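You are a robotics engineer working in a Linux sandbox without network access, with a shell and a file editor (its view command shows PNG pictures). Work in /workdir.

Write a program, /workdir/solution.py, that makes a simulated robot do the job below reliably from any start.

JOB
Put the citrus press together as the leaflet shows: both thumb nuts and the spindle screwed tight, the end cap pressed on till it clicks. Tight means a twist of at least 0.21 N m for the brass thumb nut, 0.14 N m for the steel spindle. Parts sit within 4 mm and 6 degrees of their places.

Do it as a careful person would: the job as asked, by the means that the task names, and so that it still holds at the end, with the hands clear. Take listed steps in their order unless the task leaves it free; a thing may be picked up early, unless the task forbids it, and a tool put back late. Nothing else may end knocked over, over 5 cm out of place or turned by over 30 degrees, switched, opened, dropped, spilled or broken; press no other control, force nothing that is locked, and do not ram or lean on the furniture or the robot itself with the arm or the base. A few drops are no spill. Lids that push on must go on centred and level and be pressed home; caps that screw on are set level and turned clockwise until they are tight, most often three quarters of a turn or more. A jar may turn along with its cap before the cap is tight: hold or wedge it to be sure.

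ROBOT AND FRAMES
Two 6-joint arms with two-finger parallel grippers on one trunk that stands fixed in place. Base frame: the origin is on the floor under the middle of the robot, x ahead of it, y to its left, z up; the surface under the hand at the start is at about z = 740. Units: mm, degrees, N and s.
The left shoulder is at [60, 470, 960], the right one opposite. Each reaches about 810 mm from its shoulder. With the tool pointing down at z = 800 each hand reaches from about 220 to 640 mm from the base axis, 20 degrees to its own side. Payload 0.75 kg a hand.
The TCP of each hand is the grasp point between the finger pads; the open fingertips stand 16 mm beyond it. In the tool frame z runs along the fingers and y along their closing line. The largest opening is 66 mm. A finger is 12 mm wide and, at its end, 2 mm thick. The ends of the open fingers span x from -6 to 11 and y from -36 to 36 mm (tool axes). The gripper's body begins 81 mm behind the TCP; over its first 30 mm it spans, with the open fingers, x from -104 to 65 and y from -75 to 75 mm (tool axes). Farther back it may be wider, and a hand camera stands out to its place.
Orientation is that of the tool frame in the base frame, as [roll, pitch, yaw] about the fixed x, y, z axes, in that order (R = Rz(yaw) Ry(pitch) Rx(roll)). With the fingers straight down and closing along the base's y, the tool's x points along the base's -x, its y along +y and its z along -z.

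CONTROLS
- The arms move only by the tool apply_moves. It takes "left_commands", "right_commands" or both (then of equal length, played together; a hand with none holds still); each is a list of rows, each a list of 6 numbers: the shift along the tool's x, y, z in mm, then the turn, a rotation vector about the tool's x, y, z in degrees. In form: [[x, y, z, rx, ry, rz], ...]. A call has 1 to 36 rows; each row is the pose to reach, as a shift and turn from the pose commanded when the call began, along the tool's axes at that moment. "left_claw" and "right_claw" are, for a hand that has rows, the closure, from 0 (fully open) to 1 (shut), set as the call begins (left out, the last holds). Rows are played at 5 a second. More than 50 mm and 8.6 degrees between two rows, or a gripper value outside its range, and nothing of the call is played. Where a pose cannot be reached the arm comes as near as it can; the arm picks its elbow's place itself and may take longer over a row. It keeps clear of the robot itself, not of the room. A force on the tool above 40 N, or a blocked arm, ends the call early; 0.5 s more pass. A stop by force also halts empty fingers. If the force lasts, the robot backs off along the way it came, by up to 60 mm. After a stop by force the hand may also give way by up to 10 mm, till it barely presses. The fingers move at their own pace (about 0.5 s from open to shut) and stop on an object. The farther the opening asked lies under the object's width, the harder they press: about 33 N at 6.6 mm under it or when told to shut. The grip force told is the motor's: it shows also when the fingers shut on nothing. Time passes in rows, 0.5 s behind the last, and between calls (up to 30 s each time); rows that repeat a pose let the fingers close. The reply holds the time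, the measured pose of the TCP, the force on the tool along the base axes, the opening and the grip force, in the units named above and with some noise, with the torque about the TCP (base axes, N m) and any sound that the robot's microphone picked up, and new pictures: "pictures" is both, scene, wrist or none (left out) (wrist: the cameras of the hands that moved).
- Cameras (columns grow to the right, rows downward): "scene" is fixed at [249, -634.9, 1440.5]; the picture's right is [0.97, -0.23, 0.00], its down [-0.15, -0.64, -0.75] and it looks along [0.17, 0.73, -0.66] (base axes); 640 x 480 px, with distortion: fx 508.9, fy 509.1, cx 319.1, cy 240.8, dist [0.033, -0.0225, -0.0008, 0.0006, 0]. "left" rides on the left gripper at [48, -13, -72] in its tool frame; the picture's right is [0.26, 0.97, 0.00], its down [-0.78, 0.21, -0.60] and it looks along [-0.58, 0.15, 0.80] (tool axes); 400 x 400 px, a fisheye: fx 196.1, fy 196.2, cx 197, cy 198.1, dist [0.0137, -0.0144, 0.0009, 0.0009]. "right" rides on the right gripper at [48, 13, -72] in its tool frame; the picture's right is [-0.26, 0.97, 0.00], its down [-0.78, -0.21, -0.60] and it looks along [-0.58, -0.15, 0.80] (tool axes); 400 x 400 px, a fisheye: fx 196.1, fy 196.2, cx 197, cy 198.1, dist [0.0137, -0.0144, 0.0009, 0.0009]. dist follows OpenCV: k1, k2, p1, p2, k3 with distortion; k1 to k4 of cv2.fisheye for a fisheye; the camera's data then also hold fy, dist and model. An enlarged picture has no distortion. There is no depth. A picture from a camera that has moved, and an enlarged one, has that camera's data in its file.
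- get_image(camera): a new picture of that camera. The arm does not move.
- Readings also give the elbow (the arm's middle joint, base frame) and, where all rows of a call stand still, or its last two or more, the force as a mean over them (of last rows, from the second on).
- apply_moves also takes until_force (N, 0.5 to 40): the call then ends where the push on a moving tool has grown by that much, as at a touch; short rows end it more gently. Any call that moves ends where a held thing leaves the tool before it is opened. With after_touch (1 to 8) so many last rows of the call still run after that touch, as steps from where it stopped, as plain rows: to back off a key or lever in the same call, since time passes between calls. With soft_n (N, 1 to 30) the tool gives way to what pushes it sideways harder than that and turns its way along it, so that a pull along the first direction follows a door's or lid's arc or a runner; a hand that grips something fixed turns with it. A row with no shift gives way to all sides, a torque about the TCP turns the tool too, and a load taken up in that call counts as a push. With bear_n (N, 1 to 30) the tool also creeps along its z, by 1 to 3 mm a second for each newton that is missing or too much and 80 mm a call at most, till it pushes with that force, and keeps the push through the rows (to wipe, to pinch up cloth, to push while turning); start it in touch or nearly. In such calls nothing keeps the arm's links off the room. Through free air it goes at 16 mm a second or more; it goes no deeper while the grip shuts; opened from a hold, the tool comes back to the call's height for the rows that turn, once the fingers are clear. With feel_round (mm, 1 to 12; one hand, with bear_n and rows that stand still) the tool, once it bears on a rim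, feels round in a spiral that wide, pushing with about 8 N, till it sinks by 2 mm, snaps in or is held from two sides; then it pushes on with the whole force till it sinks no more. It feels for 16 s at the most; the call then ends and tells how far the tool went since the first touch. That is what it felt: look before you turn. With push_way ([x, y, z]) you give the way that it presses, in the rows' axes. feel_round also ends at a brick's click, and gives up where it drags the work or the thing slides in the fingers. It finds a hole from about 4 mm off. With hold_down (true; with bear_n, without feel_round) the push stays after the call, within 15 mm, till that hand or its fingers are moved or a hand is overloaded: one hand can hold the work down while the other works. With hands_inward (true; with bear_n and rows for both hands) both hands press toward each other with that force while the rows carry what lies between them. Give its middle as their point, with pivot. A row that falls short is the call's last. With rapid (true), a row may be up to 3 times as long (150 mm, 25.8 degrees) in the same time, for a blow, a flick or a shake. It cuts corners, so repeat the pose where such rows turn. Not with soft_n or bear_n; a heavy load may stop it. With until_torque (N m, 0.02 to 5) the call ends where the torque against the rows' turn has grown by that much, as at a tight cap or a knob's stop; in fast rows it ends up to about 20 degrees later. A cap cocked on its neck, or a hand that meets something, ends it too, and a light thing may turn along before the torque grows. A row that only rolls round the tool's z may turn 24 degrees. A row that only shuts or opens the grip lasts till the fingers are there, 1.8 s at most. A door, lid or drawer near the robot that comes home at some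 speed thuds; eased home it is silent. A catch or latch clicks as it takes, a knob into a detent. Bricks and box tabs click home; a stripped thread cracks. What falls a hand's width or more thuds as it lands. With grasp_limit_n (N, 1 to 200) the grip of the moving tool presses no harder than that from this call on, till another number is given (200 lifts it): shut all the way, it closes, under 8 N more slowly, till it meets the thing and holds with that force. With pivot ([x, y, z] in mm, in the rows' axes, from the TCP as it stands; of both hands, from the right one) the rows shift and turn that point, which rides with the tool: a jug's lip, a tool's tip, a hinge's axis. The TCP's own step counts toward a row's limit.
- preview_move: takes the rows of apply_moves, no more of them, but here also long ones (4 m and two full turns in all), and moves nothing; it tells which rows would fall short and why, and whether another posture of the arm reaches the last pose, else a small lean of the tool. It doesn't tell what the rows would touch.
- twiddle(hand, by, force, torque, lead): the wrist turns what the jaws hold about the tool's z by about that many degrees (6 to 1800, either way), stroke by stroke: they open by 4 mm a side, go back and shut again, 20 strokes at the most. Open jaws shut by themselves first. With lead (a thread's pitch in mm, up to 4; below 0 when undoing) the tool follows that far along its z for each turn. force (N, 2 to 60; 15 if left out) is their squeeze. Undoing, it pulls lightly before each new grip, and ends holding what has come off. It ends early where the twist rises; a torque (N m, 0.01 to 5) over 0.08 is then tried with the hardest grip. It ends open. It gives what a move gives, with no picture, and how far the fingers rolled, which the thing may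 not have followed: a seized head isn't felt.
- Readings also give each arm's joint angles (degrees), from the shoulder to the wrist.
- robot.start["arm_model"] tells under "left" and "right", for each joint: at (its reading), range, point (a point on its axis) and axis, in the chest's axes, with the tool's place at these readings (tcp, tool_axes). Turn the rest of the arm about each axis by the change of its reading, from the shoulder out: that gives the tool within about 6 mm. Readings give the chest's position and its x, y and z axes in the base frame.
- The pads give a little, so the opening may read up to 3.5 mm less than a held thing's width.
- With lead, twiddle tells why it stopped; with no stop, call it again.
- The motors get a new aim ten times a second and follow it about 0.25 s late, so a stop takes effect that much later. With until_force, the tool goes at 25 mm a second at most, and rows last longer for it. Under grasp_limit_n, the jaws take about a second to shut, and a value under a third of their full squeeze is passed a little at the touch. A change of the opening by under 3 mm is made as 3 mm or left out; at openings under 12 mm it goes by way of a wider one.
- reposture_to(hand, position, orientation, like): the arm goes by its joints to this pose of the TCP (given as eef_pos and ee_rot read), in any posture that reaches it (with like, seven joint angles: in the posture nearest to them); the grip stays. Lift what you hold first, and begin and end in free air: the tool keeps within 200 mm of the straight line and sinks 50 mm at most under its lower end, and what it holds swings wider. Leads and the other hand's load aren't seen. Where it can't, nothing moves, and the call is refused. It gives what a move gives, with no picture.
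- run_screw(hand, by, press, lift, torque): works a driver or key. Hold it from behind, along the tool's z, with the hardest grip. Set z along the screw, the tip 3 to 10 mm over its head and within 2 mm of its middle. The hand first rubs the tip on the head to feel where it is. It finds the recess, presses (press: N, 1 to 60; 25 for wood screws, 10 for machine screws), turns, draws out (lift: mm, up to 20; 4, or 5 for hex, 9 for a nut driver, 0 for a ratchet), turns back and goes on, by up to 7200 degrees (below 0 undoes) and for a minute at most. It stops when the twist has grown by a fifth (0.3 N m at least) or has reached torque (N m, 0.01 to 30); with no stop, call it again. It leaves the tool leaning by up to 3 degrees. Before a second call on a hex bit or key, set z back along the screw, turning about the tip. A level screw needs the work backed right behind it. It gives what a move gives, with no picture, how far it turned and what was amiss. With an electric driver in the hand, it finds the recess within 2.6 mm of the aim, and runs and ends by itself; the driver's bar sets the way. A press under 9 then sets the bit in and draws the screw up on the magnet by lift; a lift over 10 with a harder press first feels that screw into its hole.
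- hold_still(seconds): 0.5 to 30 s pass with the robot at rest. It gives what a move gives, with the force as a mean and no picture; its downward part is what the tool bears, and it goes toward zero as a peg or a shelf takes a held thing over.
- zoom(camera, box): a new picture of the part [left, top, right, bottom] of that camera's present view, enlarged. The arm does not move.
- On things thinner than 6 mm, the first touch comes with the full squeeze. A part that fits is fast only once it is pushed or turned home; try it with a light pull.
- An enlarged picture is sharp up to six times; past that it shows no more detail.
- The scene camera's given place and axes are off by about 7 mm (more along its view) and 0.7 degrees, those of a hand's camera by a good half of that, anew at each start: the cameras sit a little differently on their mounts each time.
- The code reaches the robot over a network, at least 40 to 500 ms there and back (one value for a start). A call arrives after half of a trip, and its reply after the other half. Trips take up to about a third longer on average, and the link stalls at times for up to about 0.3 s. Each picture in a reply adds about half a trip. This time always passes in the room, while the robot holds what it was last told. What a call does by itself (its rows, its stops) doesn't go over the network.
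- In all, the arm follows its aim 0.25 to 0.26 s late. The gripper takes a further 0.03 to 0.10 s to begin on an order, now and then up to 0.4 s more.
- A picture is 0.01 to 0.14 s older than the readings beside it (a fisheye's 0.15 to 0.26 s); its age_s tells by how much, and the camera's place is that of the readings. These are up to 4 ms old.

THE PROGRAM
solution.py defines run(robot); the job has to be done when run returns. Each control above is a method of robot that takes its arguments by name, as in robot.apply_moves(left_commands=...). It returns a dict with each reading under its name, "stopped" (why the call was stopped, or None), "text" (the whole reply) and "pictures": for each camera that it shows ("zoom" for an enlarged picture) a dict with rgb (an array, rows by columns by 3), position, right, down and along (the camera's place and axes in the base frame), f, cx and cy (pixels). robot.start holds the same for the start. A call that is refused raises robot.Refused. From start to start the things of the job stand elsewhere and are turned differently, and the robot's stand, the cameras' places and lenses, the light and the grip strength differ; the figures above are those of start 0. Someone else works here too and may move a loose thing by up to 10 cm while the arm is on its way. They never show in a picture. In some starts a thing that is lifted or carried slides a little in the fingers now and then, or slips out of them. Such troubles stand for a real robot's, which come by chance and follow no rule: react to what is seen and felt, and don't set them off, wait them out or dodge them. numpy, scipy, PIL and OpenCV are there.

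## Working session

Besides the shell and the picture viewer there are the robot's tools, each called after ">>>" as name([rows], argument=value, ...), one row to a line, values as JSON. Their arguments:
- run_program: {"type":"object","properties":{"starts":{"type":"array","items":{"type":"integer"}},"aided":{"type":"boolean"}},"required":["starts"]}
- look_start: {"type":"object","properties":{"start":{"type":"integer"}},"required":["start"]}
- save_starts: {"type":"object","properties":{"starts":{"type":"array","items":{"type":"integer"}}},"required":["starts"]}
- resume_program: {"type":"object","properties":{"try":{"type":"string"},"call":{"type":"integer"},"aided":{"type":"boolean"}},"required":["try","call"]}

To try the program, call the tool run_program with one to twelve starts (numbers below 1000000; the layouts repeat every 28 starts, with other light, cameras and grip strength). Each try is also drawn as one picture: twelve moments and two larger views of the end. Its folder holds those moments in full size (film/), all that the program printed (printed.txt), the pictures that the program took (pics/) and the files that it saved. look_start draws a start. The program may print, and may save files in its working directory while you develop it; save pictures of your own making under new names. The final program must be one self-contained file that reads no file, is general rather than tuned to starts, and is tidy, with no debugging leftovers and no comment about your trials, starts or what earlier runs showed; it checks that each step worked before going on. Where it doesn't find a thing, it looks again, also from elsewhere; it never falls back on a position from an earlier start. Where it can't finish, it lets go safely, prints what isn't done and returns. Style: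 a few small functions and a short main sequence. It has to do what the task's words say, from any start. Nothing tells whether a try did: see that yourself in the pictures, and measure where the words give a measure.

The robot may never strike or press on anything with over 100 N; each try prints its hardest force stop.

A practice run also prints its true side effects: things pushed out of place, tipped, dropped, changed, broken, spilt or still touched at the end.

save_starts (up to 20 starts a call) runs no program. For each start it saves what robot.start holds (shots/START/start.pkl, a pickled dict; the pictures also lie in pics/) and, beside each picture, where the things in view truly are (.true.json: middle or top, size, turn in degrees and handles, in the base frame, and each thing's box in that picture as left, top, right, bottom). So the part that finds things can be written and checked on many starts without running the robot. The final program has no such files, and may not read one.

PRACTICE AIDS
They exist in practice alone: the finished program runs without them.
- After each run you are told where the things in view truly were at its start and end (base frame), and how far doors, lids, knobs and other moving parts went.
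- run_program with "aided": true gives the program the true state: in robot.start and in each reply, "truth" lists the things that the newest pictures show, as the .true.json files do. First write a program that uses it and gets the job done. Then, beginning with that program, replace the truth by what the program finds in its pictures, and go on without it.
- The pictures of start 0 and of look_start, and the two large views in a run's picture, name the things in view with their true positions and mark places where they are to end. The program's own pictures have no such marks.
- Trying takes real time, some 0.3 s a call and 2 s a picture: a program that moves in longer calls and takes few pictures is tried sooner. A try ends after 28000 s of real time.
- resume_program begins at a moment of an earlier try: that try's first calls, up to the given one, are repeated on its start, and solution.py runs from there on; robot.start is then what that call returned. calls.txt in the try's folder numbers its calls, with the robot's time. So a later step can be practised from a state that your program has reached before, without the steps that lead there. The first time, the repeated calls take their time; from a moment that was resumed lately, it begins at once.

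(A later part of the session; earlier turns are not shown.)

>>> run_program(starts=[72,74,80,82,83,62,63,64,73,75,77,79])

```text
start 72: the program ran to its end; ended at 2290 s after 1481 calls; force stops 0; side effects: none; picture: runs/042_start72/film.png
truly, at the start (base frame, mm): press base middle [461.0, -34.0, 857.0], turned -90.0 degrees; black drip dish middle [628.0, 287.0, 747.0], turned 135.0 degrees; juice beaker middle [585.0, -10.0, 770.0], turned -85.0 degrees; wide red bracket middle [534.0, 222.0, 744.0], turned -91.0 degrees; juice cone middle [662.0, -284.0, 754.0], turned -86.0 degrees; brass pip sieve middle [276.0, -176.0, 748.0], turned -2.0 degrees; ribbed reamer middle [343.0, -364.0, 757.0], turned 24.0 degrees; black sleeve middle [363.0, 24.0, 782.0], turned -138.0 degrees; return spring middle [646.0, -167.0, 767.0], turned 90.0 degrees; black sleeve middle [567.0, -87.0, 782.0], turned -17.0 degrees; return spring middle [373.0, -243.0, 767.0], turned 78.0 degrees; domed press plate middle [394.0, 155.0, 751.0], turned -99.0 degrees; narrow red bridge middle [285.0, 259.0, 747.0], turned -93.0 degrees; black handwheel middle [338.0, -89.0, 746.0], turned 168.0 degrees; brass thumb nut middle [537.0, 90.0, 747.0], turned 36.0 degrees; brass thumb nut middle [288.0, -21.0, 747.0], turned -77.0 degrees
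truly, at the end (base frame, mm): press base middle [392.0, 102.0, 857.0], turned -118.0 degrees; black drip dish middle [393.0, 102.0, 761.0], turned 156.0 degrees; juice beaker middle [392.0, 102.0, 788.0], turned -36.0 degrees; wide red bracket middle [393.0, 102.0, 849.0], turned 62.0 degrees; juice cone middle [394.0, 102.0, 847.0], turned -53.0 degrees; brass pip sieve middle [395.0, 102.0, 863.0], turned 61.0 degrees; ribbed reamer middle [394.0, 101.0, 881.0], turned 119.0 degrees; black sleeve middle [420.0, 153.0, 802.0], turned -136.0 degrees; return spring middle [365.0, 52.0, 880.0], turned 122.0 degrees; black sleeve middle [365.0, 52.0, 802.0], turned 1.0 degrees; return spring middle [420.0, 153.0, 880.0], turned -129.0 degrees; domed press plate middle [392.0, 102.0, 919.0], turned -118.0 degrees; narrow red bridge middle [393.0, 103.0, 954.0], turned -118.0 degrees; black handwheel middle [393.0, 103.0, 983.0], turned 154.0 degrees; brass thumb nut middle [365.0, 51.0, 968.0], turned -165.0 degrees; brass thumb nut middle [420.0, 153.0, 968.0], turned -26.0 degrees

start 74: the program ran to its end; ended at 2701 s after 1696 calls; force stops 0; side effects: none; picture: runs/042_start74/film.png
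truly, at the start (base frame, mm): press base middle [531.0, -34.0, 857.0], turned -179.0 degrees; black drip dish middle [664.0, 101.0, 747.0], turned -170.0 degrees; juice beaker middle [503.0, 263.0, 770.0], turned 164.0 degrees; wide red bracket middle [480.0, 120.0, 744.0], turned -90.0 degrees; juice cone middle [631.0, -224.0, 754.0], turned 171.0 degrees; brass pip sieve middle [326.0, -398.0, 748.0], turned -3.0 degrees; ribbed reamer middle [331.0, -114.0, 757.0], turned 3.0 degrees; black sleeve middle [660.0, -333.0, 782.0], turned -20.0 degrees; return spring middle [364.0, -458.0, 767.0], turned -43.0 degrees; black sleeve middle [284.0, -470.0, 782.0], turned -46.0 degrees; return spring middle [362.0, -225.0, 767.0], turned 165.0 degrees; domed press plate middle [396.0, 165.0, 751.0], turned 85.0 degrees; narrow red bridge middle [312.0, 176.0, 747.0], turned -103.0 degrees; black handwheel middle [291.0, -252.0, 746.0], turned 81.0 degrees; brass thumb nut middle [282.0, -46.0, 747.0], turned -57.0 degrees; brass thumb nut middle [381.0, -89.0, 747.0], turned -179.0 degrees
truly, at the end (base frame, mm): press base middle [342.0, 88.0, 857.0], turned 147.0 degrees; black drip dish middle [343.0, 88.0, 761.0], turned 104.0 degrees; juice beaker middle [343.0, 89.0, 788.0], turned 57.0 degrees; wide red bracket middle [341.0, 89.0, 849.0], turned -33.0 degrees; juice cone middle [342.0, 88.0, 847.0], turned -116.0 degrees; brass pip sieve middle [343.0, 88.0, 863.0], turned 85.0 degrees; ribbed reamer middle [343.0, 88.0, 881.0], turned 44.0 degrees; black sleeve middle [293.0, 120.0, 802.0], turned 38.0 degrees; return spring middle [293.0, 120.0, 880.0], turned -1.0 degrees; return spring middle [391.0, 56.0, 880.0], turned -137.0 degrees; domed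 press plate middle [342.0, 88.0, 919.0], turned 147.0 degrees; narrow red bridge middle [342.0, 88.0, 954.0], turned -33.0 degrees; black handwheel middle [343.0, 88.0, 983.0], turned 95.0 degrees; brass thumb nut middle [293.0, 120.0, 968.0], turned -38.0 degrees; brass thumb nut middle [390.0, 57.0, 968.0], turned -92.0 degrees; steel spindle middle [342.0, 88.0, 967.0], turned -137.0 degrees

start 80: the program ran to its end; ended at 2508 s after 1530 calls; force stops 0; side effects: none; picture: runs/042_start80/film.png
truly, at the start (base frame, mm): press base middle [495.0, -33.0, 857.0], turned -179.0 degrees; black drip dish middle [490.0, 362.0, 747.0], turned -1.0 degrees; juice beaker middle [657.0, 263.0, 770.0], turned -141.0 degrees; wide red bracket middle [489.0, 234.0, 744.0], turned 89.0 degrees; juice cone middle [304.0, -33.0, 754.0], turned -32.0 degrees; brass pip sieve middle [319.0, -141.0, 748.0], turned -1.0 degrees; ribbed reamer middle [298.0, -314.0, 757.0], turned -101.0 degrees; black sleeve middle [620.0, 139.0, 782.0], turned 64.0 degrees; return spring middle [431.0, 125.0, 767.0], turned -47.0 degrees; black sleeve middle [304.0, -235.0, 782.0], turned -10.0 degrees; return spring middle [354.0, -255.0, 767.0], turned 139.0 degrees; domed press plate middle [394.0, 294.0, 751.0], turned -81.0 degrees; narrow red bridge middle [295.0, 301.0, 747.0], turned -93.0 degrees; black handwheel middle [357.0, 12.0, 746.0], turned 91.0 degrees; brass thumb nut middle [342.0, 157.0, 747.0], turned 168.0 degrees; brass thumb nut middle [564.0, 110.0, 747.0], turned 46.0 degrees
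truly, at the end (base frame, mm): press base middle [365.0, 90.0, 857.0], turned -166.0 degrees; black drip dish middle [365.0, 91.0, 761.0], turned -32.0 degrees; juice beaker middle [363.0, 91.0, 788.0], turned 147.0 degrees; wide red bracket middle [365.0, 90.0, 849.0], turned -166.0 degrees; juice cone middle [365.0, 91.0, 847.0], turned -80.0 degrees; brass pip sieve middle [365.0, 90.0, 863.0], turned 26.0 degrees; ribbed reamer middle [365.0, 90.0, 881.0], turned -129.0 degrees; black sleeve middle [422.0, 104.0, 802.0], turned -27.0 degrees; return spring middle [422.0, 103.0, 880.0], turned -96.0 degrees; black sleeve middle [309.0, 76.0, 802.0], turned -43.0 degrees; return spring middle [308.0, 75.0, 880.0], turned -146.0 degrees; domed press plate middle [365.0, 89.0, 919.0], turned 14.0 degrees; narrow red bridge middle [365.0, 90.0, 954.0], turned 15.0 degrees; black handwheel middle [365.0, 89.0, 983.0], turned 156.0 degrees; brass thumb nut middle [422.0, 104.0, 968.0], turned 152.0 degrees; brass thumb nut middle [309.0, 75.0, 968.0], turned 23.0 degrees

start 82: the program ran to its end; ended at 2448 s after 1566 calls; force stops 0; side effects: none; picture: runs/042_start82/film.png
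truly, at the start (base frame, mm): press base middle [534.0, -17.0, 857.0], turned -161.0 degrees; black drip dish middle [511.0, 325.0, 747.0], turned -171.0 degrees; juice beaker middle [631.0, 174.0, 770.0], turned -85.0 degrees; wide red bracket middle [515.0, 178.0, 744.0], turned -83.0 degrees; juice cone middle [372.0, -328.0, 755.0], turned 116.0 degrees; brass pip sieve middle [372.0, -57.0, 748.0], turned 107.0 degrees; ribbed reamer middle [303.0, -241.0, 757.0], turned 127.0 degrees; black sleeve middle [668.0, -241.0, 782.0], turned -21.0 degrees; return spring middle [367.0, -122.0, 767.0], turned 163.0 degrees; black sleeve middle [371.0, -222.0, 782.0], turned -121.0 degrees; return spring middle [641.0, -169.0, 767.0], turned -119.0 degrees; domed press plate middle [387.0, 239.0, 751.0], turned -83.0 degrees; narrow red bridge middle [306.0, 231.0, 747.0], turned -88.0 degrees; black handwheel middle [310.0, 51.0, 746.0], turned -19.0 degrees; brass thumb nut middle [271.0, -79.0, 747.0], turned -29.0 degrees; brass thumb nut middle [317.0, -144.0, 747.0], turned 90.0 degrees
truly, at the end (base frame, mm): press base middle [371.0, 137.0, 857.0], turned 147.0 degrees; black drip dish middle [370.0, 138.0, 761.0], turned 137.0 degrees; juice beaker middle [370.0, 136.0, 788.0], turned -165.0 degrees; wide red bracket middle [371.0, 137.0, 849.0], turned -33.0 degrees; juice cone middle [371.0, 136.0, 847.0], turned 31.0 degrees; brass pip sieve middle [370.0, 137.0, 863.0], turned 178.0 degrees; ribbed reamer middle [371.0, 137.0, 881.0], turned 109.0 degrees; black sleeve middle [420.0, 106.0, 802.0], turned 63.0 degrees; return spring middle [323.0, 168.0, 880.0], turned 160.0 degrees; black sleeve middle [322.0, 169.0, 802.0], turned -139.0 degrees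; return spring middle [420.0, 106.0, 880.0], turned -80.0 degrees; domed press plate middle [372.0, 138.0, 919.0], turned 147.0 degrees; narrow red bridge middle [371.0, 137.0, 954.0], turned -33.0 degrees; black handwheel middle [371.0, 136.0, 983.0], turned 23.0 degrees; brass thumb nut middle [322.0, 169.0, 968.0], turned -13.0 degrees; brass thumb nut middle [420.0, 106.0, 968.0], turned 62.0 degrees

start 83: the program ran to its end; ended at 2491 s after 1553 calls; force stops 0; side effects: none; picture: runs/042_start83/film.png
truly, at the start (base frame, mm): press base middle [490.0, -34.0, 857.0], turned -90.0 degrees; black drip dish middle [627.0, 293.0, 747.0], turned -169.0 degrees; juice beaker middle [622.0, 158.0, 770.0], turned 91.0 degrees; wide red bracket middle [486.0, 187.0, 744.0], turned -95.0 degrees; juice cone middle [351.0, -164.0, 754.0], turned -6.0 degrees; brass pip sieve middle [271.0, -239.0, 748.0], turned -172.0 degrees; ribbed reamer middle [309.0, -340.0, 757.0], turned -48.0 degrees; black sleeve middle [596.0, 47.0, 782.0], turned 154.0 degrees; return spring middle [340.0, -96.0, 767.0], turned -53.0 degrees; black sleeve middle [394.0, -37.0, 782.0], turned 14.0 degrees; return spring middle [596.0, -106.0, 767.0], turned -36.0 degrees; domed press plate middle [396.0, 166.0, 751.0], turned -87.0 degrees; narrow red bridge middle [309.0, 233.0, 747.0], turned -103.0 degrees; black handwheel middle [281.0, 23.0, 746.0], turned -18.0 degrees; brass thumb nut middle [447.0, 321.0, 747.0], turned -126.0 degrees; brass thumb nut middle [395.0, 27.0, 747.0], turned -30.0 degrees
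truly, at the end (base frame, mm): press base middle [400.0, 104.0, 857.0], turned -138.0 degrees; black drip dish middle [399.0, 103.0, 761.0], turned 126.0 degrees; juice beaker middle [398.0, 103.0, 788.0], turned 105.0 degrees; wide red bracket middle [400.0, 104.0, 849.0], turned -138.0 degrees; juice cone middle [399.0, 103.0, 847.0], turned 51.0 degrees; brass pip sieve middle [399.0, 103.0, 863.0], turned -100.0 degrees; ribbed reamer middle [399.0, 103.0, 881.0], turned -66.0 degrees; black sleeve middle [443.0, 143.0, 802.0], turned 106.0 degrees; return spring middle [442.0, 143.0, 880.0], turned -38.0 degrees; black sleeve middle [357.0, 65.0, 802.0], turned 72.0 degrees; return spring middle [356.0, 66.0, 880.0], turned 3.0 degrees; domed press plate middle [400.0, 104.0, 919.0], turned 42.0 degrees; narrow red bridge middle [400.0, 103.0, 954.0], turned 42.0 degrees; black handwheel middle [400.0, 104.0, 983.0], turned -82.0 degrees; brass thumb nut middle [357.0, 65.0, 968.0], turned -173.0 degrees; brass thumb nut middle [443.0, 143.0, 968.0], turned -42.0 degrees

start 62: the program ran to its end; ended at 2029 s after 1395 calls; force stops 0; side effects: none; picture: runs/042_start62/film.png
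truly, at the start (base frame, mm): press base middle [455.0, 92.0, 857.0], turned -98.0 degrees; black drip dish middle [629.0, 190.0, 747.0], turned -59.0 degrees; juice beaker middle [662.0, 416.0, 770.0], turned 9.0 degrees; wide red bracket middle [499.0, 315.0, 744.0], turned -88.0 degrees; juice cone middle [368.0, -50.0, 754.0], turned 170.0 degrees; brass pip sieve middle [299.0, 65.0, 748.0], turned -97.0 degrees; ribbed reamer middle [287.0, -20.0, 757.0], turned -97.0 degrees; black sleeve middle [621.0, 113.0, 782.0], turned -143.0 degrees; return spring middle [601.0, 47.0, 767.0], turned 134.0 degrees; black sleeve middle [338.0, -257.0, 782.0], turned 101.0 degrees; return spring middle [628.0, -30.0, 767.0], turned 119.0 degrees; domed press plate middle [387.0, 316.0, 751.0], turned -98.0 degrees; narrow red bridge middle [270.0, 282.0, 747.0], turned -87.0 degrees; black handwheel middle [300.0, -136.0, 746.0], turned -61.0 degrees; brass thumb nut middle [478.0, 437.0, 747.0], turned -115.0 degrees; brass thumb nut middle [294.0, 133.0, 747.0], turned 100.0 degrees
truly, at the end (base frame, mm): press base middle [431.0, 146.0, 857.0], turned -122.0 degrees; black drip dish middle [430.0, 147.0, 761.0], turned -38.0 degrees; juice beaker middle [430.0, 146.0, 788.0], turned -39.0 degrees; wide red bracket middle [432.0, 146.0, 849.0], turned 59.0 degrees; juice cone middle [431.0, 146.0, 847.0], turned -139.0 degrees; brass pip sieve middle [430.0, 147.0, 863.0], turned -158.0 degrees; ribbed reamer middle [430.0, 148.0, 881.0], turned -149.0 degrees; black sleeve middle [462.0, 195.0, 802.0], turned -172.0 degrees; return spring middle [462.0, 194.0, 880.0], turned -137.0 degrees; black sleeve middle [401.0, 96.0, 802.0], turned -170.0 degrees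; return spring middle [401.0, 96.0, 880.0], turned 102.0 degrees; domed press plate middle [432.0, 146.0, 919.0], turned -122.0 degrees; narrow red bridge middle [431.0, 147.0, 954.0], turned -122.0 degrees; black handwheel middle [431.0, 146.0, 983.0], turned -61.0 degrees; brass thumb nut middle [462.0, 195.0, 968.0], turned -140.0 degrees; brass thumb nut middle [401.0, 97.0, 968.0], turned 121.0 degrees

start 63: the program ran to its end; ended at 2879 s after 1587 calls; force stops 0; side effects: none; picture: runs/042_start63/film.png
truly, at the start (base frame, mm): press base middle [548.0, -44.0, 857.0], turned -141.0 degrees; juice beaker middle [628.0, 247.0, 770.0], turned -112.0 degrees; wide red bracket middle [504.0, 199.0, 744.0], turned 103.0 degrees; juice cone middle [370.0, -361.0, 754.0], turned 1.0 degrees; brass pip sieve middle [339.0, -167.0, 748.0], turned 152.0 degrees; ribbed reamer middle [315.0, -293.0, 757.0], turned 13.0 degrees; black sleeve middle [362.0, -9.0, 782.0], turned -87.0 degrees; return spring middle [639.0, -330.0, 767.0], turned 31.0 degrees; black sleeve middle [638.0, -211.0, 782.0], turned -7.0 degrees; return spring middle [385.0, -69.0, 767.0], turned 16.0 degrees; domed press plate middle [388.0, 220.0, 751.0], turned -90.0 degrees; narrow red bridge middle [304.0, 184.0, 747.0], turned 70.0 degrees; black handwheel middle [303.0, -41.0, 746.0], turned 88.0 degrees; brass thumb nut middle [332.0, 45.0, 747.0], turned -95.0 degrees; brass thumb nut middle [591.0, 108.0, 747.0], turned 8.0 degrees; steel spindle middle [714.0, -328.0, 753.0], turned 91.0 degrees
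truly, at the end (base frame, mm): press base middle [349.0, 93.0, 857.0], turned 150.0 degrees; black drip dish middle [350.0, 94.0, 761.0], turned 163.0 degrees; juice beaker middle [351.0, 94.0, 788.0], turned 169.0 degrees; wide red bracket middle [349.0, 94.0, 849.0], turned -30.0 degrees; juice cone middle [350.0, 94.0, 847.0], turned 75.0 degrees; brass pip sieve middle [349.0, 95.0, 863.0], turned -163.0 degrees; ribbed reamer middle [348.0, 95.0, 881.0], turned 73.0 degrees; black sleeve middle [300.0, 123.0, 802.0], turned -122.0 degrees; return spring middle [300.0, 123.0, 880.0], turned 106.0 degrees; black sleeve middle [400.0, 65.0, 802.0], turned 82.0 degrees; return spring middle [400.0, 65.0, 880.0], turned -16.0 degrees; domed press plate middle [349.0, 94.0, 919.0], turned -30.0 degrees; narrow red bridge middle [349.0, 94.0, 954.0], turned 150.0 degrees; black handwheel middle [349.0, 94.0, 983.0], turned 58.0 degrees; brass thumb nut middle [299.0, 123.0, 968.0], turned 165.0 degrees; brass thumb nut middle [399.0, 64.0, 968.0], turned -17.0 degrees

start 64: the program ran to its end; ended at 2110 s after 1387 calls; force stops 0; side effects: none; picture: runs/042_start64/film.png
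truly, at the start (base frame, mm): press base middle [481.0, -20.0, 857.0], turned -88.0 degrees; black drip dish middle [636.0, 261.0, 747.0], turned -155.0 degrees; juice beaker middle [645.0, 71.0, 770.0], turned 163.0 degrees; wide red bracket middle [504.0, 268.0, 744.0], turned -111.0 degrees; juice cone middle [638.0, -267.0, 755.0], turned 66.0 degrees; brass pip sieve middle [336.0, -172.0, 748.0], turned 152.0 degrees; ribbed reamer middle [367.0, -395.0, 757.0], turned 77.0 degrees; black sleeve middle [614.0, -21.0, 782.0], turned -153.0 degrees; return spring middle [336.0, -74.0, 767.0], turned 143.0 degrees; black sleeve middle [552.0, -388.0, 782.0], turned -52.0 degrees; return spring middle [624.0, -117.0, 767.0], turned -5.0 degrees; domed press plate middle [377.0, 184.0, 751.0], turned -85.0 degrees; narrow red bridge middle [309.0, 229.0, 747.0], turned -92.0 degrees; black handwheel middle [287.0, 16.0, 746.0], turned -176.0 degrees; brass thumb nut middle [353.0, -26.0, 747.0], turned 99.0 degrees; brass thumb nut middle [251.0, 211.0, 747.0], turned -23.0 degrees
truly, at the end (base frame, mm): press base middle [372.0, 90.0, 857.0], turned -162.0 degrees; black drip dish middle [372.0, 89.0, 761.0], turned -179.0 degrees; juice beaker middle [372.0, 89.0, 788.0], turned 120.0 degrees; wide red bracket middle [372.0, 90.0, 849.0], turned -162.0 degrees; juice cone middle [373.0, 91.0, 847.0], turned 171.0 degrees; brass pip sieve middle [372.0, 91.0, 863.0], turned -176.0 degrees; ribbed reamer middle [372.0, 90.0, 881.0], turned 140.0 degrees; black sleeve middle [317.0, 73.0, 802.0], turned -153.0 degrees; return spring middle [428.0, 108.0, 880.0], turned 146.0 degrees; black sleeve middle [427.0, 108.0, 802.0], turned 40.0 degrees; return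 spring middle [317.0, 73.0, 880.0], turned 46.0 degrees; domed press plate middle [372.0, 91.0, 919.0], turned 18.0 degrees; narrow red bridge middle [372.0, 90.0, 954.0], turned 18.0 degrees; black handwheel middle [372.0, 90.0, 983.0], turned -115.0 degrees; brass thumb nut middle [316.0, 73.0, 968.0], turned 69.0 degrees; brass thumb nut middle [427.0, 108.0, 968.0], turned -135.0 degrees

start 73: the program ran to its end; ended at 2289 s after 1573 calls; force stops 0; side effects: none; picture: runs/042_start73/film.png
truly, at the start (base frame, mm): press base middle [480.0, 75.0, 857.0], turned -89.0 degrees; black drip dish middle [601.0, 135.0, 747.0], turned -116.0 degrees; juice beaker middle [641.0, 286.0, 770.0], turned -84.0 degrees; wide red bracket middle [459.0, 272.0, 744.0], turned -89.0 degrees; juice cone middle [649.0, -230.0, 755.0], turned -78.0 degrees; brass pip sieve middle [326.0, -132.0, 748.0], turned -101.0 degrees; ribbed reamer middle [267.0, -272.0, 757.0], turned 6.0 degrees; black sleeve middle [549.0, -111.0, 787.0], turned -108.0 degrees; return spring middle [615.0, 70.0, 767.0], turned 174.0 degrees; black sleeve middle [646.0, 7.0, 782.0], turned 60.0 degrees; return spring middle [295.0, -67.0, 767.0], turned 154.0 degrees; domed press plate middle [629.0, 400.0, 751.0], turned -27.0 degrees; narrow red bridge middle [310.0, 339.0, 747.0], turned -65.0 degrees; black handwheel middle [311.0, 31.0, 746.0], turned 166.0 degrees; brass thumb nut middle [319.0, 136.0, 747.0], turned 152.0 degrees; brass thumb nut middle [546.0, 290.0, 747.0], turned 110.0 degrees
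truly, at the end (base frame, mm): press base middle [382.0, 91.0, 857.0], turned -146.0 degrees; black drip dish middle [383.0, 91.0, 761.0], turned -109.0 degrees; juice beaker middle [382.0, 90.0, 788.0], turned -93.0 degrees; wide red bracket middle [381.0, 90.0, 849.0], turned -146.0 degrees; juice cone middle [382.0, 89.0, 847.0], turned -155.0 degrees; brass pip sieve middle [382.0, 90.0, 863.0], turned -112.0 degrees; ribbed reamer middle [382.0, 90.0, 881.0], turned 10.0 degrees; black sleeve middle [334.0, 58.0, 802.0], turned -90.0 degrees; return spring middle [431.0, 123.0, 880.0], turned 162.0 degrees; black sleeve middle [430.0, 123.0, 802.0], turned 50.0 degrees; return spring middle [334.0, 59.0, 880.0], turned 97.0 degrees; domed press plate middle [381.0, 91.0, 919.0], turned 34.0 degrees; narrow red bridge middle [382.0, 90.0, 954.0], turned 34.0 degrees; black handwheel middle [382.0, 91.0, 983.0], turned -159.0 degrees; brass thumb nut middle [334.0, 58.0, 968.0], turned 87.0 degrees; brass thumb nut middle [430.0, 123.0, 968.0], turned 17.0 degrees

start 75: the program ran to its end; ended at 2234 s after 1570 calls; force stops 0; side effects: none; picture: runs/042_start75/film.png
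truly, at the start (base frame, mm): press base middle [540.0, -32.0, 857.0], turned 32.0 degrees; black drip dish middle [479.0, 365.0, 747.0], turned -26.0 degrees; juice beaker middle [626.0, 127.0, 770.0], turned -94.0 degrees; wide red bracket middle [503.0, 202.0, 744.0], turned -110.0 degrees; juice cone middle [635.0, -220.0, 755.0], turned -78.0 degrees; brass pip sieve middle [324.0, -227.0, 748.0], turned -93.0 degrees; ribbed reamer middle [280.0, -326.0, 757.0], turned -102.0 degrees; black sleeve middle [288.0, -378.0, 782.0], turned -156.0 degrees; return spring middle [283.0, -38.0, 767.0], turned 13.0 degrees; black sleeve middle [741.0, -252.0, 782.0], turned -7.0 degrees; return spring middle [358.0, -298.0, 767.0], turned -171.0 degrees; domed press plate middle [334.0, 310.0, 751.0], turned -40.0 degrees; narrow red bridge middle [298.0, 100.0, 747.0], turned 116.0 degrees; black handwheel middle [367.0, -121.0, 746.0], turned 86.0 degrees; brass thumb nut middle [416.0, 100.0, 747.0], turned 92.0 degrees; brass thumb nut middle [620.0, 246.0, 747.0], turned -92.0 degrees
truly, at the end (base frame, mm): press base middle [318.0, 81.0, 857.0], turned -22.0 degrees; black drip dish middle [319.0, 80.0, 761.0], turned -65.0 degrees; juice beaker middle [320.0, 81.0, 788.0], turned -161.0 degrees; wide red bracket middle [319.0, 80.0, 849.0], turned -22.0 degrees; juice cone middle [319.0, 79.0, 847.0], turned -13.0 degrees; brass pip sieve middle [319.0, 78.0, 863.0], turned -41.0 degrees; ribbed reamer middle [319.0, 79.0, 881.0], turned -125.0 degrees; black sleeve middle [265.0, 103.0, 802.0], turned -134.0 degrees; return spring middle [373.0, 59.0, 880.0], turned -39.0 degrees; black sleeve middle [373.0, 59.0, 802.0], turned 46.0 degrees; return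 spring middle [266.0, 102.0, 880.0], turned -89.0 degrees; domed press plate middle [319.0, 81.0, 919.0], turned -22.0 degrees; narrow red bridge middle [318.0, 80.0, 954.0], turned 158.0 degrees; black handwheel middle [318.0, 80.0, 983.0], turned 63.0 degrees; brass thumb nut middle [265.0, 103.0, 968.0], turned 45.0 degrees; brass thumb nut middle [372.0, 59.0, 968.0], turned -124.0 degrees

start 77: the program ran to its end; ended at 2879 s after 1875 calls; force stops 0; side effects: none; picture: runs/042_start77/film.png
truly, at the start (base frame, mm): press base middle [540.0, 17.0, 857.0], turned -22.0 degrees; black drip dish middle [662.0, 262.0, 747.0], turned 96.0 degrees; juice beaker middle [606.0, 159.0, 770.0], turned 105.0 degrees; wide red bracket middle [511.0, 196.0, 744.0], turned -79.0 degrees; juice cone middle [467.0, -137.0, 755.0], turned -12.0 degrees; brass pip sieve middle [333.0, -171.0, 748.0], turned -103.0 degrees; ribbed reamer middle [315.0, -250.0, 757.0], turned -138.0 degrees; black sleeve middle [292.0, -365.0, 782.0], turned 12.0 degrees; return spring middle [377.0, -355.0, 767.0], turned -179.0 degrees; black sleeve middle [404.0, -139.0, 782.0], turned -2.0 degrees; return spring middle [649.0, -333.0, 767.0], turned 105.0 degrees; domed press plate middle [389.0, 226.0, 751.0], turned -77.0 degrees; narrow red bridge middle [291.0, 222.0, 747.0], turned 109.0 degrees; black handwheel middle [357.0, -70.0, 746.0], turned 91.0 degrees; brass thumb nut middle [340.0, 35.0, 747.0], turned -180.0 degrees; brass thumb nut middle [293.0, 100.0, 747.0], turned -92.0 degrees
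truly, at the end (base frame, mm): press base middle [369.0, 107.0, 857.0], turned -17.0 degrees; black drip dish middle [371.0, 106.0, 761.0], turned 29.0 degrees; juice beaker middle [372.0, 107.0, 788.0], turned 44.0 degrees; wide red bracket middle [369.0, 107.0, 849.0], turned -17.0 degrees; juice cone middle [371.0, 107.0, 847.0], turned 84.0 degrees; brass pip sieve middle [371.0, 107.0, 863.0], turned -28.0 degrees; ribbed reamer middle [372.0, 107.0, 881.0], turned -80.0 degrees; black sleeve middle [425.0, 91.0, 802.0], turned -21.0 degrees; return spring middle [426.0, 91.0, 880.0], turned -107.0 degrees; black sleeve middle [314.0, 124.0, 802.0], turned -18.0 degrees; return spring middle [315.0, 124.0, 880.0], turned 177.0 degrees; domed press plate middle [370.0, 107.0, 919.0], turned -16.0 degrees; narrow red bridge middle [369.0, 107.0, 954.0], turned 163.0 degrees; black handwheel middle [370.0, 107.0, 983.0], turned 75.0 degrees; brass thumb nut middle [425.0, 90.0, 968.0], turned -111.0 degrees; brass thumb nut middle [314.0, 124.0, 968.0], turned -42.0 degrees

start 79: the program ran to its end; ended at 3034 s after 2032 calls; force stops 0; side effects: none; picture: runs/042_start79/film.png
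truly, at the start (base frame, mm): press base middle [553.0, -110.0, 857.0], turned -17.0 degrees; black drip dish middle [645.0, 41.0, 747.0], turned -29.0 degrees; juice beaker middle [488.0, 287.0, 770.0], turned 103.0 degrees; wide red bracket middle [511.0, 138.0, 744.0], turned 92.0 degrees; juice cone middle [362.0, -245.0, 754.0], turned -136.0 degrees; brass pip sieve middle [362.0, 20.0, 748.0], turned -114.0 degrees; ribbed reamer middle [357.0, -382.0, 757.0], turned -142.0 degrees; black sleeve middle [524.0, 5.0, 782.0], turned 53.0 degrees; return spring middle [349.0, -78.0, 767.0], turned 172.0 degrees; black sleeve middle [783.0, -393.0, 782.0], turned 139.0 degrees; return spring middle [568.0, -451.0, 767.0], turned 143.0 degrees; domed press plate middle [673.0, 224.0, 751.0], turned -22.0 degrees; narrow red bridge middle [372.0, 242.0, 747.0], turned 50.0 degrees; black handwheel middle [385.0, -182.0, 746.0], turned -13.0 degrees; brass thumb nut middle [417.0, 138.0, 747.0], turned -11.0 degrees; brass thumb nut middle [615.0, 119.0, 747.0], turned -97.0 degrees
truly, at the end (base frame, mm): press base middle [374.0, 132.0, 857.0], turned -45.0 degrees; black drip dish middle [374.0, 131.0, 761.0], turned -135.0 degrees; juice beaker middle [375.0, 131.0, 788.0], turned 57.0 degrees; wide red bracket middle [374.0, 132.0, 849.0], turned 135.0 degrees; juice cone middle [374.0, 132.0, 847.0], turned -152.0 degrees; brass pip sieve middle [373.0, 133.0, 863.0], turned -33.0 degrees; ribbed reamer middle [373.0, 133.0, 881.0], turned -83.0 degrees; black sleeve middle [334.0, 173.0, 802.0], turned -36.0 degrees; return spring middle [333.0, 172.0, 880.0], turned -179.0 degrees; black sleeve middle [415.0, 91.0, 802.0], turned -148.0 degrees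; return spring middle [416.0, 91.0, 880.0], turned 128.0 degrees; domed press plate middle [374.0, 132.0, 919.0], turned -45.0 degrees; narrow red bridge middle [374.0, 132.0, 954.0], turned 135.0 degrees; black handwheel middle [374.0, 132.0, 983.0], turned 46.0 degrees; brass thumb nut middle [333.0, 173.0, 968.0], turned -67.0 degrees; brass thumb nut middle [415.0, 90.0, 968.0], turned -127.0 degrees
```

```bash
cd /workdir; python3 sm.py 042 | cut -c1-220; cat /tmp/dA.txt /tmp/dB.txt | cut -c1-200
```

```text
== 042_start62 towed [432 147] 60 dish:l45 OK beake:l60 ~ OK sleev:r55 OK sleev:l55 OK brack:l10 OK cone:l45 
  553.5 #408 Trouble: the juice cone is not where it was [put_in, fetch, pick, approach, confirm]
   cone:l60 OK sieve:l0 OK reame:l0 OK sprin:r55 OK sprin:r55 sprin:l35 OK plate:l0 ~ ~ OK bridg:l0 OK nut:l0 OK n36 OK nut:l0 OK n33 OK spind:r55 OK n28 OK handw:l35 OK cap:l48 OK (snap#1388) OK 
  2028.0 #1395 The press is put together. 
   | 2028.0 s, real 3107 s cpu 220 s 247 MB
== 042_start63 plate:l0 bridg:l0 sleev:r0 sprin:l35 cap:l37 nut:l0 handw:r0 towed [498 -10] 2 towed [427 33] -20 towed [351 91] -31 dish:l45 OK beake:l60 OK sleev:r55 OK sleev:r55 OK brack:l10 OK cone:r45 OK sieve:r45 OK
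  1938.2 #1083 Trouble: stopped in row 1 (left hand): the held thing left the tool; the commanded pose is now the measured one [screw_on, run_down, roll]
   OK n33 OK nut:l38 ~ OK n32 n33 OK spind:r70 OK n35 OK handw:l12 OK cap:l37 OK (snap#1580) OK 
  2877.4 #1587 The press is put together. 
   | 2877.4 s, real 4049 s cpu 302 s 274 MB
== 042_start64 plate:l0 cap:l25 nut:r0 handw:l12 towed [442 38] -117 towed [395 80] -151 towed [378 92] -163 dish:l45 OK beake:l50 OK sleev:r55 OK sleev:r55 OK brack:l10 (STOP#501) (thud#501) 
  760.4 #501 Trouble: stopped in row 17 (left hand): the held thing left the tool; the commanded pose is now the measured one [travel, fly, follow, follow, play]
   MISSING ['bracket'] OK cone:r60 OK sieve:r45 OK reame:r45 OK sprin:l35 OK sprin:r35 OK plate:l0 OK bridg:l0 ~ OK nut:l0 OK n33 OK nut:l25 OK n35 OK spind:r40 OK n28 OK handw:l12 OK cap:l37 OK (snap#1380) OK 
  2109.8 #1387 The press is put together. 
   | 2109.8 s, real 3082 s cpu 218 s 289 MB
== 042_start72 plate:l0 sleev:l0 towed [448 69] -86 sleev:l0 towed [395 102] -118 dish:l45 ~ OK beake:l60 OK sleev:l62 OK sleev:r62 OK brack:l10 OK cone:r25 cone:l45 OK sieve:l45 OK reame:r0 reame:l45 OK sprin:r35 sprin:
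  2289.7 #1481 The press is put together. 
   | 2289.7 s, real 3396 s cpu 216 s 275 MB
== 042_start73 nut:l0 handw:l0 towed [420 72] 58 towed [382 86] 34 dish:l45 OK beake:l50 OK sleev:r62 OK sleev:l62 OK brack:l10 OK cone:r60 cone:l25 cone:l0 
  789.3 #549 Trouble: the juice cone is not where it was [put_in, fetch, pick, approach, confirm]
   cone:l0 OK sieve:l25 sieve:l0 OK reame:r0 reame:l0 OK sprin:r35 ~ OK sprin:l35 OK plate:l0 OK bridg:l0 ~ OK nut:l0 OK n26 n34 OK nut:l0 ~ OK n35 OK spind:r70 ~ ~ OK n32 OK handw:l0 OK cap:l37 OK (snap#1566) OK 
  2288.5 #1573 The press is put together. 
   | 2288.5 s, real 3388 s cpu 249 s 274 MB
== 042_start74 plate:l0 
  200.4 #143 Trouble: the left hand stays 39 mm off its aim [bring_base_near, make_way, set_down, put_down, steer]
   plate:l25 bridg:l0 brack:l0 towed [451 12] -20 towed [368 57] -25 towed [335 91] -32 dish:l45 ~ OK beake:l60 OK sleev:r62 ~ OK sleev:r55 OK brack:l10 OK cone:r45 OK sieve:r45 OK reame:r35 OK sprin:r35 OK sprin:r35 ~ (
  1415.1 #893 Trouble: the left hand stays 21 mm off its aim [put_in, fetch, pick, approach, steer]
   plate:l25 ~ OK bridg:l0 OK nut:l0 OK n37 OK nut:r25 
  1924.5 #1233 Trouble: the thumb nut is not where it was [put_in, fetch, pick, approach, confirm]
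   nut:r38 OK n32 n32 OK spind:r40 ~ OK n31 OK handw:r35 OK cap:r37 OK (snap#1689) OK 
  2699.7 #1696 The press is put together. 
   | 2699.7 s, real 3941 s cpu 327 s 257 MB
== 042_start75 bridg:l0 cap:r0 nut:l0 towed [498  2] -5 towed [423 47] -22 (STOP#267) 
  390.8 #267 Trouble: stopped in row 4 (left hand): the arm was blocked; the commanded pose is now the measured one [bring_base_near, tow, shut, play]
   towed [328 77] -23 dish:l45 OK beake:l50 OK sleev:r55 OK sleev:r62 OK brack:l10 ~ OK cone:r45 OK sieve:r45 OK reame:r35 OK sprin:r35 ~ OK sprin:r35 OK plate:l0 OK bridg:l0 OK nut:l25 OK n25 n32 OK nut:l25 
  1536.2 #1095 Trouble: the thumb nut is not where it was [put_in, fetch, pick, approach, confirm]
   nut:l38 ~ OK n31 n28 OK spind:r70 OK n36 OK handw:r25 OK cap:r37 OK (snap#1563) OK 
  2233.7 #1570 The press is put together. 
   | 2233.7 s, real 3451 s cpu 260 s 266 MB
== 042_start77 plate:l0 brack:l0 towed [498  85] -47 bridg:l0 cap:l0 nut:l0 nut:l0 towed [418 89] -19 
  563.1 #341 Trouble: the left arm fell short [go, follow, follow, play, act]
   dish:l45 ~ ~ OK beake:l60 OK sleev:r62 OK sleev:r55 OK brack:l10 OK cone:r45 (STOP#710) 
  1076.3 #710 Trouble: stopped in row 4 (right hand): the held thing left the tool; the commanded pose is now the measured one [go, go, follow, follow, play]
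   cone:r45 OK sieve:r45 OK reame:r45 OK sprin:r35 (seated true ) OK sprin:r55 ~ ~ ~ OK plate:l0 (STOP#1059) 
  1566.0 #1059 Trouble: stopped in row 5 (left hand): the held thing left the tool; the commanded pose is now the measured one [go, go, follow, follow, play]
   plate:l0 OK bridg:l0 OK nut:l25 OK n34 OK nut:l25 ~ OK n31 n31 OK spind:r125 spind:r70 (STOP#1562) 
  2368.4 #1562 Trouble: stopped in row 4 (right hand): the held thing left the tool; the commanded pose is now the measured one [go, go, follow, follow, play]
   spind:r55 OK n26 OK handw:l25 OK cap:l0 OK (snap#1868) OK 
  2877.7 #1875 The press is put together. 
   | 2877.7 s, real 4017 s cpu 289 s 270 MB
== 042_start79 bridg:l0 sleev:l35 cap:l37 sieve:r0 nut:l0 brack:l0 dish:l45 towed [493 -49] -40 sleev:l0 brack:l0 towed [438 25] -51 brack:l35 towed [380 102] -51 towed [372 129] -46 dish:l45 OK beake:l50 OK sleev:l62 OK
  1143.7 #700 Trouble: stopped in row 5 (left hand): the held thing left the tool; the commanded pose is now the measured one [go, go, follow, follow, play]
   brack:l44 brack:l10 OK cone:r45 OK sieve:r45 OK reame:r45 OK sprin:l35 (seated false) (seated false) 
  1614.3 #1069 Trouble: the spring does not sit in its place [put_in, release, inspect]
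   sprin:l35 (seated true ) OK sprin:r55 OK plate:l35 plate:l0 OK bridg:l0 OK nut:l0 OK n36 OK nut:l38 (STOP#1547) (thud#1547) 
  2260.2 #1547 Trouble: stopped in row 5 (left hand): the held thing left the tool; the commanded pose is now the measured one [go, go, follow, follow, play]
   nut:l48 nut:l48 ~ OK n33 OK spind:r70 OK n26 OK handw:r45 OK cap:l0 OK (snap#2025) OK 
  3033.2 #2032 The press is put together. 
   | 3033.2 s, real 4102 s cpu 359 s 265 MB
== 042_start80 sprin:l35 cone:r0 cone:l25 nut:l25 handw:r12 (STOP#261) towed [457 -0] 23 towed [406 41] -12 towed [372 84] 12 dish:l45 OK beake:l60 ~ OK sleev:r62 OK sleev:l55 OK brack:l10 OK cone:l0 OK sieve:r45 OK ream
  1483.5 #941 Trouble: stopped in row 5 (left hand): the held thing left the tool; the commanded pose is now the measured one [go, go, follow, follow, play]
   nut:l38 OK n35 OK nut:l40 nut:l48 OK n24 n32 OK spind:r70 OK n40 OK handw:l12 OK cap:l37 OK (snap#1523) OK 
  2507.2 #1530 The press is put together. 
   | 2507.2 s, real 3487 s cpu 226 s 269 MB
== 042_start82 plate:l0 bridg:l0 brack:l0 towed [507  30] -19 brack:l0 towed [444  97] -43 towed [377 134] -34 dish:l45 OK beake:l50 ~ OK sleev:r55 OK sleev:r55 OK brack:l10 OK cone:r45 OK sieve:r45 OK reame:r45 OK sprin
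  2160.0 #1326 Trouble: the left arm fell short [fly, follow, follow, play, act]
   cap:l37 
  2263.4 #1417 Trouble: the left arm fell short [fly, follow, follow, play, act]
   cap:l37 OK (snap#1559) OK 
  2446.9 #1566 The press is put together. 
   | 2446.9 s, real 3811 s cpu 366 s 266 MB
== 042_start83 plate:l0 brack:l0 nut:l0 towed [484 76] -90 plate:l0 towed [427 101] -123 towed [400 103] -138 dish:l45 OK beake:l50 OK sleev:l55 OK sleev:r62 ~ OK brack:l10 OK cone:r0 cone:l0 OK sieve:r0 sieve:l0 OK ream
  1616.0 #1031 Trouble: stopped in row 3 (left hand): the held thing left the tool; the commanded pose is now the measured one [screw_on, run_down, roll]
   OK n34 OK nut:l0 OK n31 n24 OK spind:r90 spind:r70 OK n30 OK handw:l12 OK cap:l37 OK (snap#1546) OK 
  2490.2 #1553 The press is put together. 
   | 2490.2 s, real 3606 s cpu 266 s 271 MB
041_start70 sieve:l TOWl | 26 s | [spindle cannot be go] spind:r OK 55 s
041_start55 plate:l brack:l nut:l TOWl TOWl | 33 s | sieve:r reame:r (no spindle) OK 59 s
041_start53 plate:l cap:l brack:l TOWl bridg:l TOWl | 69 s | cone:r sieve:r reame:r spind:r OK 111 s
041_start51 bridg:l sleev:l sleev:l cap:l sieve:l nut:l brack:l dish:l TOWl [base cannot be pulle] [base cannot be pulle] [base cannot be pulle] [base cannot be pulle] FAILED 1536 s
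041_start49 bridg:l cap:l nut:l nut:l TOWl plate:l TOWl | 101 s | spind:r OK 153 s
041_start46 plate:l bridg:r brack:l TOWl TOWl TOWl | 129 s | bridg:r OK 161 s
040_start99 plate:l beake:l brack:l TOWl nut:l TOWl | 78 s | sleev:r brack:l cone:l (no pip sieve) sprin:r spind:r OK 136 s
040_start68 beake:l nut:l handw:l TOWl handw:l TOWl | 108 s | cone:r cone:l sieve:r reame:r spind:r OK 211 s
040_start66 sprin:l cap:l nut:l TOWl TOWl | 69 s | OK 102 s
040_start61 plate:l brack:l nut:l TOWl TOWl | 43 s | beake:r sleev:r cone:r reame:r OK 86 s
040_start59 sleev:l sprin:l spind:l cap:l handw:l TOWl TOWl | 61 s | OK 83 s
040_start47 bridg:l cap:r nut:l TOWl TOWl TOWl | 69 s | OK 94 s
038_start56 sprin:l nut:l handw:l TOWl TOWl | 66 s | [spindle cannot be go] [spindle cannot be go] spind:r OK 113 s
038_start42 sieve:l TOWl | 36 s | [spindle cannot be go] spind:r OK 85 s
038_start40 beake:l nut:l handw:l TOWl handw:l TOWl | 84 s | (no sleeve) cone:r cone:l sieve:r reame:r spind:r OK 147 s
038_start38 sprin:l cap:l nut:l TOWl TOWl | 53 s | OK 78 s
038_start36 plate:l cap:l nut:r handw:l TOWl TOWl | 64 s | OK 87 s
038_start34 TOWl | 20 s | cone:l OK 53 s
036_start33 plate:l brack:l nut:l TOWl TOWl | 46 s | beake:r sleev:r cone:r reame:r OK 96 s
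036_start30 plate:l brack:l TOWl brack:l plate:l TOWl TOWl | 122 s | sleev:r reame:r sprin:r spind:r OK 162 s
036_start28 sprin:l nut:l handw:l TOWl TOWl | 65 s | [spindle cannot be go] spind:r OK 101 s
036_start26 bridg:l sieve:l handw:l TOWl brack:l TOWl TOWl | 69 s | OK 88 s
036_start24 sprin:l cone:r nut:l handw:l TOWl TOWl TOWl | 62 s | reame:r OK 87 s
036_start20 brack:l nut:l beake:l dish:l TOWl TOWl | 129 s | sleev:r reame:r sprin:r spind:r cap:r OK 175 s
041_start58 plate:l bridg:l cone:l cap:l TOWl TOWl | 54 s | OK 76 s
041_start54 plate:l brack:l TOWl brack:r TOWl TOWl | 112 s | sleev:r brack:r cone:r reame:r sprin:r OK 150 s
041_start52 sprin:l cone:r nut:l handw:l TOWl TOWl TOWl | 58 s | reame:r OK 84 s
041_start50 dish:l TOWl | 29 s | sleev:r sprin:r spind:r OK 61 s
041_start48 brack:l nut:l beake:l TOWl TOWl | 141 s | [drip dish cannot be ] dish:r sleev:r reame:r sprin:r spind:r cap:r OK 204 s
041_start44 plate:l sleev:l TOWl TOWl | 285 s | beake:r cone:r reame:r sprin:r OK 489 s
040_start69 plate:l brack:l TOWl TOWl | 143 s | beake:r brack:l reame:r sprin:r [bridge cannot be got] [bridge cannot be got] OK 284 s
040_start67 plate:l bridg:l brack:l beake:r nut:l dish:l TOWl dish:l TOWl TOWl TOWl | 311 s | OK 342 s
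040_start65 plate:l bridg:l brack:l nut:r TOWl TOWl TOWl | 189 s | spind:r OK 241 s
040_start60 plate:l brack:l beake:l sprin:l nut:l TOWl cap:l TOWl TOWl nut:l TOWl | 166 s | beake:r sleev:r sieve:r OK 222 s
040_start57 nut:l handw:l cap:l TOWl | 71 s | reame:r sprin:r OK 121 s
040_start45 nut:l handw:l TOWl TOWl | 79 s | OK 122 s
038_start43 plate:l beake:l nut:l brack:l TOWl TOWl | 72 s | sleev:r brack:l cone:r (no pip sieve) sprin:r spind:r OK 132 s
038_start41 plate:l brack:l TOWl TOWl | 38 s | beake:r brack:l reame:r sprin:r [bridge cannot be got] [bridge cannot be got] OK 83 s
038_start39 plate:l bridg:l brack:l beake:r nut:l dish:l TOWl TOWl plate:l TOWl TOWl | 89 s | beake:r sleev:r cone:r sieve:r reame:r sprin:r OK 133 s
038_start37 plate:l bridg:l brack:l nut:r TOWl TOWl TOWl | 81 s | brack:l (no spindle) OK 101 s
038_start35 plate:l bridg:l sleev:r sprin:l cap:l nut:l handw:r TOWl TOWl TOWl | 237 s | OK 263 s
038_start31 plate:l brack:l handw:l nut:l TOWl TOWl | 224 s | sleev:r [spring cannot be got] spind:l OK 268 s
036_start32 plate:l brack:l beake:l sprin:l nut:l TOWl cap:l TOWl nut:l TOWl TOWl | 119 s | OK 146 s
036_start29 nut:l handw:l cap:l TOWl | 59 s | reame:r sprin:r OK 91 s
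036_start27 plate:l brack:l nut:l TOWl TOWl | 49 s | sieve:r reame:r spind:r OK 94 s
036_start25 bridg:l sprin:l cap:l TOWl TOWl TOWl | 53 s | cone:r sieve:r reame:r spind:r OK 103 s
036_start21 plate:l brack:l TOWl brack:l TOWl | 48 s | cone:r reame:r sprin:r sprin:r spind:r OK 97 s
036_start14 sieve:l TOWl | 41 s | [spindle cannot be go] [spindle cannot be go] spind:r OK 86 s
```

```bash
cd /workdir; cp -r src /tmp/src_042b; cat dl.sh; ./dl.sh 042_start74 128 146 200 | head -60
```

```text
#!/bin/bash
# dl.sh run from to
awk -F'#' -v a=$2 -v b=$3 '{split($2,x," "); if (x[1]>=a && x[1]<=b) print}' /workdir/runs/$1/dbg.txt | cut -c1-${4:-190}
 176.5 #128     go l by [ 0.  0. 15.] err [ 0.1  0.6 -1. ] 0.44 F [ 0. -0. -6.] 
 178.3 #129     go l by [-0.1  0.1 75.5] err [-0.9  0.4 -1. ] 0.20 F [ 0. -1. -5.] 
 178.3 #130   look l r91 bracket 0.77 n171 s0.8; bridge 0.98 n106 s0.6; plate 0.68 n329 s1.7
 178.3 #130   held gap 55.1 in hand [ 1.05 -0.1   0.77  1.21  0.55  0.01]
 182.5 #133   look l r91 bracket 0.97 n74 s0.9; dish 0.93 n27 s0.3; beaker 0.73 n55 s1.2; plate 0.67 n323 s2.1
 184.9 #134     go l by [  0.5  -1.7 -73.9] err [ 7.2 -3.8 19.1] 2.73 F [-10.   4.   4.] 
 184.9 #135   look l r91 dish 0.88 n70 s0.5; plate 0.69 n319 s0.7
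 187.1 #136     go l by [ -8.1   3.1 -24. ] err [11.  -6.5 38.1] 3.88 F [-15.   8.   6.] 
 189.3 #137     go l by [-11.    6.5 -38.1] err [ 6.  -4.7 29.1] 2.53 F [-23.  11.   4.] 
 191.1 #138     go l by [ -6.    4.7 -29.1] err [ 9.8 -6.6 35.4] 3.64 F [-14.   7.   4.] 
 193.1 #139     go l by [ -9.8   6.6 -35.4] err [ 9.4 -6.1 33.1] 3.41 F [-13.   6.   4.] 
 195.2 #140     go l by [ -9.4   6.1 -33.1] err [ 7.  -3.6 24.1] 2.58 F [-12.   6.   4.] 
 196.9 #141     go l by [ -7.    3.6 -24.1] err [ 5.5 -2.6 21.7] 2.19 F [-11.   6.   4.] 
 198.4 #142     go l by [ -5.5   2.6 -21.7] err [ 8.7 -5.5 37.2] 3.20 F [-27.  14.   4.] 
 200.4 #143     go l by [ -8.7   5.5 -37.2] err [10.6 -6.3 37.8] 3.70 F [-16.   8.   5.] 
 200.4 #143 PRINT Trouble: the left hand stays 39 mm off its aim ['bring_base_near', 'make_way', 'set_down', 'put_down', 'steer']
 202.2 #144     go l by [ 0.  0. 15.] err [0.4 1.7 6.5] 0.39 F [-2.  2. -4.] 
 203.5 #145     go l by [-11.3   4.9  20. ] err [-3.1  2.  -5.4] 0.96 F [11. -6. -2.] 
 203.5 #146   look l r91 bracket 0.97 n71 s0.5; dish 0.89 n39 s0.4; beaker 0.70 n65 s1.0; plate 0.69 n319 s0.5
```

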